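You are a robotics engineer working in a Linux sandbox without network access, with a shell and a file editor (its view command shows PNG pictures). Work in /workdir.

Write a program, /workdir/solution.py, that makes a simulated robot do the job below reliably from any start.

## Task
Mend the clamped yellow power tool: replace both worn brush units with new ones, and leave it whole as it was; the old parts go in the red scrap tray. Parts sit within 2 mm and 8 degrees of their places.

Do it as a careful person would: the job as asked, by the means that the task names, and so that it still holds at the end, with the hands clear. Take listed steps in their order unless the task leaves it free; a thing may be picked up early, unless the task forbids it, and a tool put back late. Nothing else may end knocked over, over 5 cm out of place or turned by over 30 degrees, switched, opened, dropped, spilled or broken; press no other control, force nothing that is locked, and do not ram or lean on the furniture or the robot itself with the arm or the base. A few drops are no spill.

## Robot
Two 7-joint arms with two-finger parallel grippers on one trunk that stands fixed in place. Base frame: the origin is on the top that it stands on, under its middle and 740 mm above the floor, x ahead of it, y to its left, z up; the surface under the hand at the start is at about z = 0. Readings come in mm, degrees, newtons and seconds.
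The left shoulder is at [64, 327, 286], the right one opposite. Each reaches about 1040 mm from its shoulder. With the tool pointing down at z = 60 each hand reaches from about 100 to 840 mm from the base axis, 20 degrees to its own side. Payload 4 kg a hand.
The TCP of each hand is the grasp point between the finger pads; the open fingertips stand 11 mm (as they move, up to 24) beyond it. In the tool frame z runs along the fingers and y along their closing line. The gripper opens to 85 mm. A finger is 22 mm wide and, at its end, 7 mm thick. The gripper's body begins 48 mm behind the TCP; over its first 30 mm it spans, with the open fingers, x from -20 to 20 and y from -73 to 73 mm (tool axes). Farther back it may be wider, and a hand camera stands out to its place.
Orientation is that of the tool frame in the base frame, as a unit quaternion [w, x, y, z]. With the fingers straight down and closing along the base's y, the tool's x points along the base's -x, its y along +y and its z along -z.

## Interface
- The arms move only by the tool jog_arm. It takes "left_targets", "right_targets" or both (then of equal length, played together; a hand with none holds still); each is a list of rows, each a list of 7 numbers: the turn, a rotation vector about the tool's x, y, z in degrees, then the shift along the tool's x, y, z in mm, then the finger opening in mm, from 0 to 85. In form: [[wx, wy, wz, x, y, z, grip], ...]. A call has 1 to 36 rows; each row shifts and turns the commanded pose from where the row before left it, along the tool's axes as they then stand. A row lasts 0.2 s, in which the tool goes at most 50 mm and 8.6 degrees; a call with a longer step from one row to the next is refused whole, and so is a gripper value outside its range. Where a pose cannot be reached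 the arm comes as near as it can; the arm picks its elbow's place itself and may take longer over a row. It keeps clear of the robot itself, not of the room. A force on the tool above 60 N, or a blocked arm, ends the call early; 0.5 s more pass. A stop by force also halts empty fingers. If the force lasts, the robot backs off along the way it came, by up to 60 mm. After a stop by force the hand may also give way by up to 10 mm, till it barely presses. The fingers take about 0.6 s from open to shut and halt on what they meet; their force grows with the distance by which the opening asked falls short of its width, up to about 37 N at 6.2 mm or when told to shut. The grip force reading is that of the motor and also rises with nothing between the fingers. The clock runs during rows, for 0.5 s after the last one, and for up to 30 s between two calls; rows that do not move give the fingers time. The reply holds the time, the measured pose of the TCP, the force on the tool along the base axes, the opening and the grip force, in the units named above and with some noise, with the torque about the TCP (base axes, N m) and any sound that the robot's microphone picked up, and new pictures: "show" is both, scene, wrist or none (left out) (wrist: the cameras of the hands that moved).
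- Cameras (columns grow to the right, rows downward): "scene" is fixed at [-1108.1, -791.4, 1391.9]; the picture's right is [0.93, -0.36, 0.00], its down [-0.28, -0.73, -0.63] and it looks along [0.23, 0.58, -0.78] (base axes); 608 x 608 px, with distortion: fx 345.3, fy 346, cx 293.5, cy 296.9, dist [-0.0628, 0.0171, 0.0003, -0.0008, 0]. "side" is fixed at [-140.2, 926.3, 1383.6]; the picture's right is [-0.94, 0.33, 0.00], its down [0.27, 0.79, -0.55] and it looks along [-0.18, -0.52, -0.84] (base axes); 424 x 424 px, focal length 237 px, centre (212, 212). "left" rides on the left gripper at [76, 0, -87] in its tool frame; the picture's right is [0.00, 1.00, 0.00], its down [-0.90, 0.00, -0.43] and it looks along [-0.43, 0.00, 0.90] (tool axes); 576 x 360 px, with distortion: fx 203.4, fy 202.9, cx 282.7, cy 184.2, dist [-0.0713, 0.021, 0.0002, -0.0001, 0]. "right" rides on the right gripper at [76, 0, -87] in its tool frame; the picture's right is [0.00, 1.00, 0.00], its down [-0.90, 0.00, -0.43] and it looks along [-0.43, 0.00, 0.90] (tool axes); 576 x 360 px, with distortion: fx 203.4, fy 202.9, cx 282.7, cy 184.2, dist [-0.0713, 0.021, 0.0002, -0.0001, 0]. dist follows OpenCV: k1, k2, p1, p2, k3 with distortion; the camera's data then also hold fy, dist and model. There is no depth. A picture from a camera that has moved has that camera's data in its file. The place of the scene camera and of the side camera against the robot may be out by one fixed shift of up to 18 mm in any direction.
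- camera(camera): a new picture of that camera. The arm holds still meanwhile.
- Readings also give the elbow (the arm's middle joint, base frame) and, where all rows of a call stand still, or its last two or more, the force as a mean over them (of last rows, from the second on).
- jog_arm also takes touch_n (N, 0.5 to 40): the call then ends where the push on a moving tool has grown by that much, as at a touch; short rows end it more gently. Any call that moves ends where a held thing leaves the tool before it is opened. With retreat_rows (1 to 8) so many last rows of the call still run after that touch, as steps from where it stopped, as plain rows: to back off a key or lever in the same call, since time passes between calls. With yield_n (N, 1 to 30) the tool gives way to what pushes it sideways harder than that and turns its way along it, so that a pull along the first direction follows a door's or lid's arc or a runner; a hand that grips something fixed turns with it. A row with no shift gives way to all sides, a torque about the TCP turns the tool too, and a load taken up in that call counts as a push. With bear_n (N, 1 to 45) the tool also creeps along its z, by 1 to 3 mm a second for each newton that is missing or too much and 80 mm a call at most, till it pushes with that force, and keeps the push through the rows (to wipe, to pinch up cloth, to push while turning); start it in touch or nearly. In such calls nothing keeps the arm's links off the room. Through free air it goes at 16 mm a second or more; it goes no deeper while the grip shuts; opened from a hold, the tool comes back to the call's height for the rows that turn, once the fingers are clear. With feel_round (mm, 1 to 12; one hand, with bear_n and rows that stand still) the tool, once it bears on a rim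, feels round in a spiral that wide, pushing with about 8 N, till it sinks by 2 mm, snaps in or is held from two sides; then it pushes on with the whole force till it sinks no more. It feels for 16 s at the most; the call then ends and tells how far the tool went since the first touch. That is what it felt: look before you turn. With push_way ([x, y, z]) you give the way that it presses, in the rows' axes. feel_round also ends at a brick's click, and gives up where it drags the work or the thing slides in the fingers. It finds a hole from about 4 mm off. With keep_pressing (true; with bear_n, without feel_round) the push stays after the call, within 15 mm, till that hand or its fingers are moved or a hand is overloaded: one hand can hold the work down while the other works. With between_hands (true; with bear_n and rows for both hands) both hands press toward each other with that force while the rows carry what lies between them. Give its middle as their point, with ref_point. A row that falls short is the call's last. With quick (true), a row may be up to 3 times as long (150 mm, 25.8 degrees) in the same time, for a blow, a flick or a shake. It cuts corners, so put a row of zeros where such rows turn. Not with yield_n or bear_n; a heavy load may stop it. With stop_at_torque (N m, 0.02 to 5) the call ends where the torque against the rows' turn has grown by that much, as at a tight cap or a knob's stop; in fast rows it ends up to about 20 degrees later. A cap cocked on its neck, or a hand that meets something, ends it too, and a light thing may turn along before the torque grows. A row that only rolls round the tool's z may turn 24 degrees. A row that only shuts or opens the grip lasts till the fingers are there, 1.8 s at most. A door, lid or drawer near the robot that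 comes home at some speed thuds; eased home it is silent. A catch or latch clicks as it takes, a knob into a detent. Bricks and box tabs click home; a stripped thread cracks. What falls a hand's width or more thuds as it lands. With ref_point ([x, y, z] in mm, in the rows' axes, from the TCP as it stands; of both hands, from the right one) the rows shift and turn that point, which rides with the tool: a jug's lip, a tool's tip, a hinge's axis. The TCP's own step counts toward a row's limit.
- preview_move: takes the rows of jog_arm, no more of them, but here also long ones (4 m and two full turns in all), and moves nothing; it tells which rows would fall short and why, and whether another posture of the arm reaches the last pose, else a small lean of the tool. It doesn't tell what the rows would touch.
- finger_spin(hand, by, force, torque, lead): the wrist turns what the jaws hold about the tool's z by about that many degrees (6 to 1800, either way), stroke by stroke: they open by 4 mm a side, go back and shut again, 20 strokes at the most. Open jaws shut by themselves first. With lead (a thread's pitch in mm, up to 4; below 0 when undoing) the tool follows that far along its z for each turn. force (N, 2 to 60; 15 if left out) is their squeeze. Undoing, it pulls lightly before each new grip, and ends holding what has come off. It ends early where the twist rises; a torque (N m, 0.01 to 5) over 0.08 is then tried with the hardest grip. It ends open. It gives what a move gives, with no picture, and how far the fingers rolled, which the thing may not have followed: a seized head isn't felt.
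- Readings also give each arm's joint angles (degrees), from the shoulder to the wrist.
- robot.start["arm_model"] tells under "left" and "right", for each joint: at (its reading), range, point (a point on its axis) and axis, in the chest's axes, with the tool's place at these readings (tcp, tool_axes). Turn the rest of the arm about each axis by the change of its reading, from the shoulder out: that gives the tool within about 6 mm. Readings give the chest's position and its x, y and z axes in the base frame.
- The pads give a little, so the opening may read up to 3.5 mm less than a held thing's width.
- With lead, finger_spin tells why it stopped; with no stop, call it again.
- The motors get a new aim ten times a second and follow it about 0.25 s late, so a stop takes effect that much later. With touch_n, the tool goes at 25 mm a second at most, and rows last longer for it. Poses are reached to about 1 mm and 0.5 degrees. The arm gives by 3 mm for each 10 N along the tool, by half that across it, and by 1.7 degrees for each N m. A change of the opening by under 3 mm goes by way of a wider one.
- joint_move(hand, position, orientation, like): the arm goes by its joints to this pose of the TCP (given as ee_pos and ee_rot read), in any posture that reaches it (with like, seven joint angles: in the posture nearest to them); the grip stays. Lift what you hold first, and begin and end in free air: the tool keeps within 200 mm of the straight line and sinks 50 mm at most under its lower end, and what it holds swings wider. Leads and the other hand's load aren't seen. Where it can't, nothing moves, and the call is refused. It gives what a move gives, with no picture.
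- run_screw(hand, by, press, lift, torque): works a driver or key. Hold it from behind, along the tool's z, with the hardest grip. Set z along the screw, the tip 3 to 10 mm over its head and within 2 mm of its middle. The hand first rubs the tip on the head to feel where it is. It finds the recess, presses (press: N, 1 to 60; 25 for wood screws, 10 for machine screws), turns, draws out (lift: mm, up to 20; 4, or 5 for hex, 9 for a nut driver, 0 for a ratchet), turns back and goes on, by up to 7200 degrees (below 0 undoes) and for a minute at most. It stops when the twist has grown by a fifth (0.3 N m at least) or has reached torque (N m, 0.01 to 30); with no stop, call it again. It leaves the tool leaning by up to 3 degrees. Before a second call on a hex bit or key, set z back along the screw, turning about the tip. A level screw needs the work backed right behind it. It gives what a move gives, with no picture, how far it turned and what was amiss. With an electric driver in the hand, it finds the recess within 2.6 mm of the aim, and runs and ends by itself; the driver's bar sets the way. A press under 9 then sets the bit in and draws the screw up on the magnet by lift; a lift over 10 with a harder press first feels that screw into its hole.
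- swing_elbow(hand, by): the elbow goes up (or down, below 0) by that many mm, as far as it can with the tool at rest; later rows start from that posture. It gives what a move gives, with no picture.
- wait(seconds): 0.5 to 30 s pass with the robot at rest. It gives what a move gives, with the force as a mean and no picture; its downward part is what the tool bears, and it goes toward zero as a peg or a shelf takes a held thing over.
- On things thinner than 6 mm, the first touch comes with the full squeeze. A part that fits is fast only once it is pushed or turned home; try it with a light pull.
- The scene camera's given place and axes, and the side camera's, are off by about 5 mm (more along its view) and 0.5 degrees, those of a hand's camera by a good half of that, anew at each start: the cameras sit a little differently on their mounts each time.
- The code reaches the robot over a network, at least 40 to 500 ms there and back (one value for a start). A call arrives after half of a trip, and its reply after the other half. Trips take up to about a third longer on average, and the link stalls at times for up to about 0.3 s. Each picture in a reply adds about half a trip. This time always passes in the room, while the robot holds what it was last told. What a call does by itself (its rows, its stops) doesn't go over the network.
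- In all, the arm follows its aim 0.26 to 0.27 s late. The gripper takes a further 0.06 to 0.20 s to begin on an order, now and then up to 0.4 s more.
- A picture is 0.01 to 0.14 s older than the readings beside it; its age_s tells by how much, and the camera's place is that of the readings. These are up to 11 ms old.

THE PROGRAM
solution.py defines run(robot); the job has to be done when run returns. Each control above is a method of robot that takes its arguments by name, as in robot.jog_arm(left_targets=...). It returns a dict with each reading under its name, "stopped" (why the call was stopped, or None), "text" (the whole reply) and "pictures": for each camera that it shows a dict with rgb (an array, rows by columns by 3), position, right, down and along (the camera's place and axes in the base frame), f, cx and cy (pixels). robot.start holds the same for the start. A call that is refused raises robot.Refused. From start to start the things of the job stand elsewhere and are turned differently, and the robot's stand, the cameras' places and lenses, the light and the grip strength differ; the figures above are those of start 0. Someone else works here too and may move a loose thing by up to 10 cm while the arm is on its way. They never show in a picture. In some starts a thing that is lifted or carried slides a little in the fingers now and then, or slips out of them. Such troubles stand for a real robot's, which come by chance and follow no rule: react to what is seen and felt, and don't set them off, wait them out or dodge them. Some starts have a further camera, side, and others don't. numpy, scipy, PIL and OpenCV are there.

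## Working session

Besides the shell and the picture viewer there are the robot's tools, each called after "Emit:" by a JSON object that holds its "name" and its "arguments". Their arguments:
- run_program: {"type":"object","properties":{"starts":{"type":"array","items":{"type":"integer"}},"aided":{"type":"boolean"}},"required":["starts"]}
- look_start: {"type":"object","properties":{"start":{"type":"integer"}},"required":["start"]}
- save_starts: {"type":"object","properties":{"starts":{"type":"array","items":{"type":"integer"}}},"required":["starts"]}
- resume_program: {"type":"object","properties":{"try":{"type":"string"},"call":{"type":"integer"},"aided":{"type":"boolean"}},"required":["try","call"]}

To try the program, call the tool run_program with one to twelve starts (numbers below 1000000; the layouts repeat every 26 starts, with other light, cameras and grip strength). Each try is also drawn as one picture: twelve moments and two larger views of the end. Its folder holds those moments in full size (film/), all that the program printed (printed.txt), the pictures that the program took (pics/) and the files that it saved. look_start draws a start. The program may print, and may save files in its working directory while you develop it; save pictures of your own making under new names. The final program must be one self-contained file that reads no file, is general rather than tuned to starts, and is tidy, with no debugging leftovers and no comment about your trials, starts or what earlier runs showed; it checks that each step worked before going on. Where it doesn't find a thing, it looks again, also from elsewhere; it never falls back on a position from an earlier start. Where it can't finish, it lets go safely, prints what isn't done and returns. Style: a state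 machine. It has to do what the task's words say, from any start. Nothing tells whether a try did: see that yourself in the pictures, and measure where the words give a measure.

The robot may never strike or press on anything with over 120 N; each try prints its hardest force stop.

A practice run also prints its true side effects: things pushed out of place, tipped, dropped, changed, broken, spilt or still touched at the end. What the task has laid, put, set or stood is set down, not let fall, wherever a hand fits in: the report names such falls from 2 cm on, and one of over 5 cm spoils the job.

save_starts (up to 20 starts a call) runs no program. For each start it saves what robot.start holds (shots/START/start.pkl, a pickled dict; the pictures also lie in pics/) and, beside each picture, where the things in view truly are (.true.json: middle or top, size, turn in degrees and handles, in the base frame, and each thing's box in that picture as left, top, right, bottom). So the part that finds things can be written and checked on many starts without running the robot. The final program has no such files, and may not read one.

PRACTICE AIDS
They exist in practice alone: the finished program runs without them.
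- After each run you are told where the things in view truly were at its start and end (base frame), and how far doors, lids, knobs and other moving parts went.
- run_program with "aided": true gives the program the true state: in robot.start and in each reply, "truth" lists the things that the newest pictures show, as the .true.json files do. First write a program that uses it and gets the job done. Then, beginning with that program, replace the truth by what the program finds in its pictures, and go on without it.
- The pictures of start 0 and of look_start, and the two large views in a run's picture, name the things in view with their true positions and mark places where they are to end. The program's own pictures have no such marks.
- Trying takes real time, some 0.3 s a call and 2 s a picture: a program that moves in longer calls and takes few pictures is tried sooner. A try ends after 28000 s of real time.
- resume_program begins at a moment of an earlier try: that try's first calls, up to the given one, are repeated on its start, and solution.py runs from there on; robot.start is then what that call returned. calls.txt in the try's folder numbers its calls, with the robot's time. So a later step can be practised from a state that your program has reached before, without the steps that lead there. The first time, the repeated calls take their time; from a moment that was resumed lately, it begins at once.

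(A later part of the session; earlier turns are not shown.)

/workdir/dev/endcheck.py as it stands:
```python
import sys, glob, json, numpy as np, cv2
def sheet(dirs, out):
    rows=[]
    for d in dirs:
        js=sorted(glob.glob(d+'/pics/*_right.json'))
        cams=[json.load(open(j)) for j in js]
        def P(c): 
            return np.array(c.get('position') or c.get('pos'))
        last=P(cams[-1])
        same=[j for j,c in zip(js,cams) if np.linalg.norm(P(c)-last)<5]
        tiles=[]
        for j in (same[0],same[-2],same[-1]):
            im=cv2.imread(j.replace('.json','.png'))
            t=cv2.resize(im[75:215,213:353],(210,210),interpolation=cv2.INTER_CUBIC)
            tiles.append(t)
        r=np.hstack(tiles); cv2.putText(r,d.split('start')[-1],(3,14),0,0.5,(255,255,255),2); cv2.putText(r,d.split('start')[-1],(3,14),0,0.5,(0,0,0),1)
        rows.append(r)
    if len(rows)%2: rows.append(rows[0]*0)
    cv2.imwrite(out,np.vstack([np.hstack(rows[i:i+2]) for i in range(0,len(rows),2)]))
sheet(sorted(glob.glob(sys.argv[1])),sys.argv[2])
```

View /workdir/tmp/x056.png

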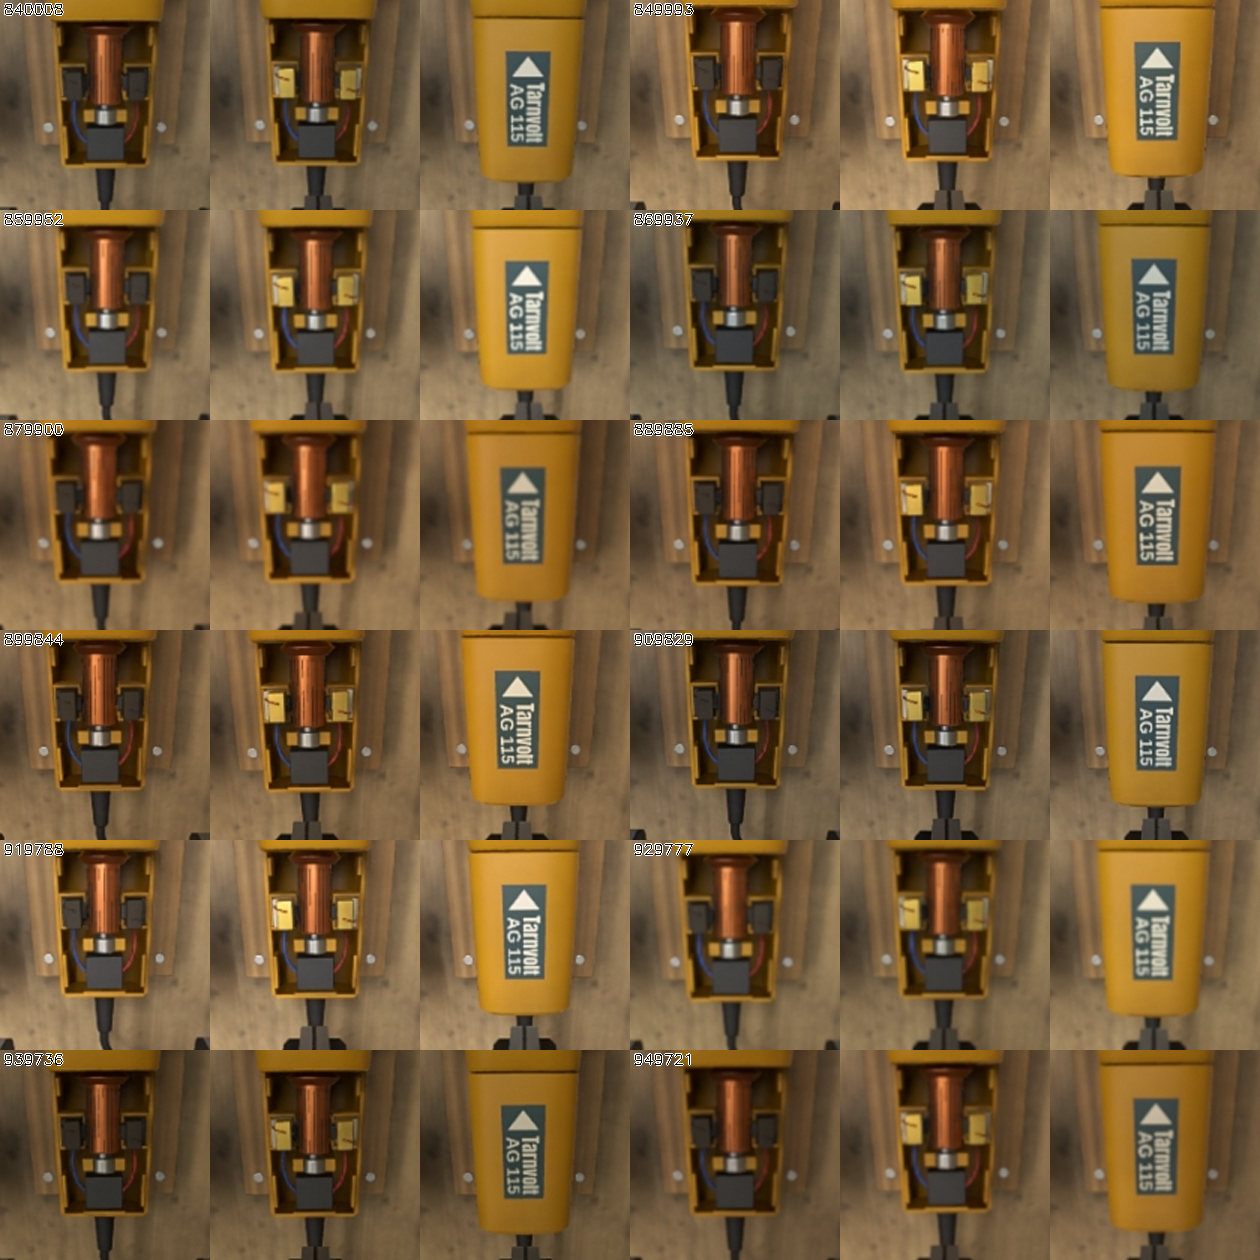

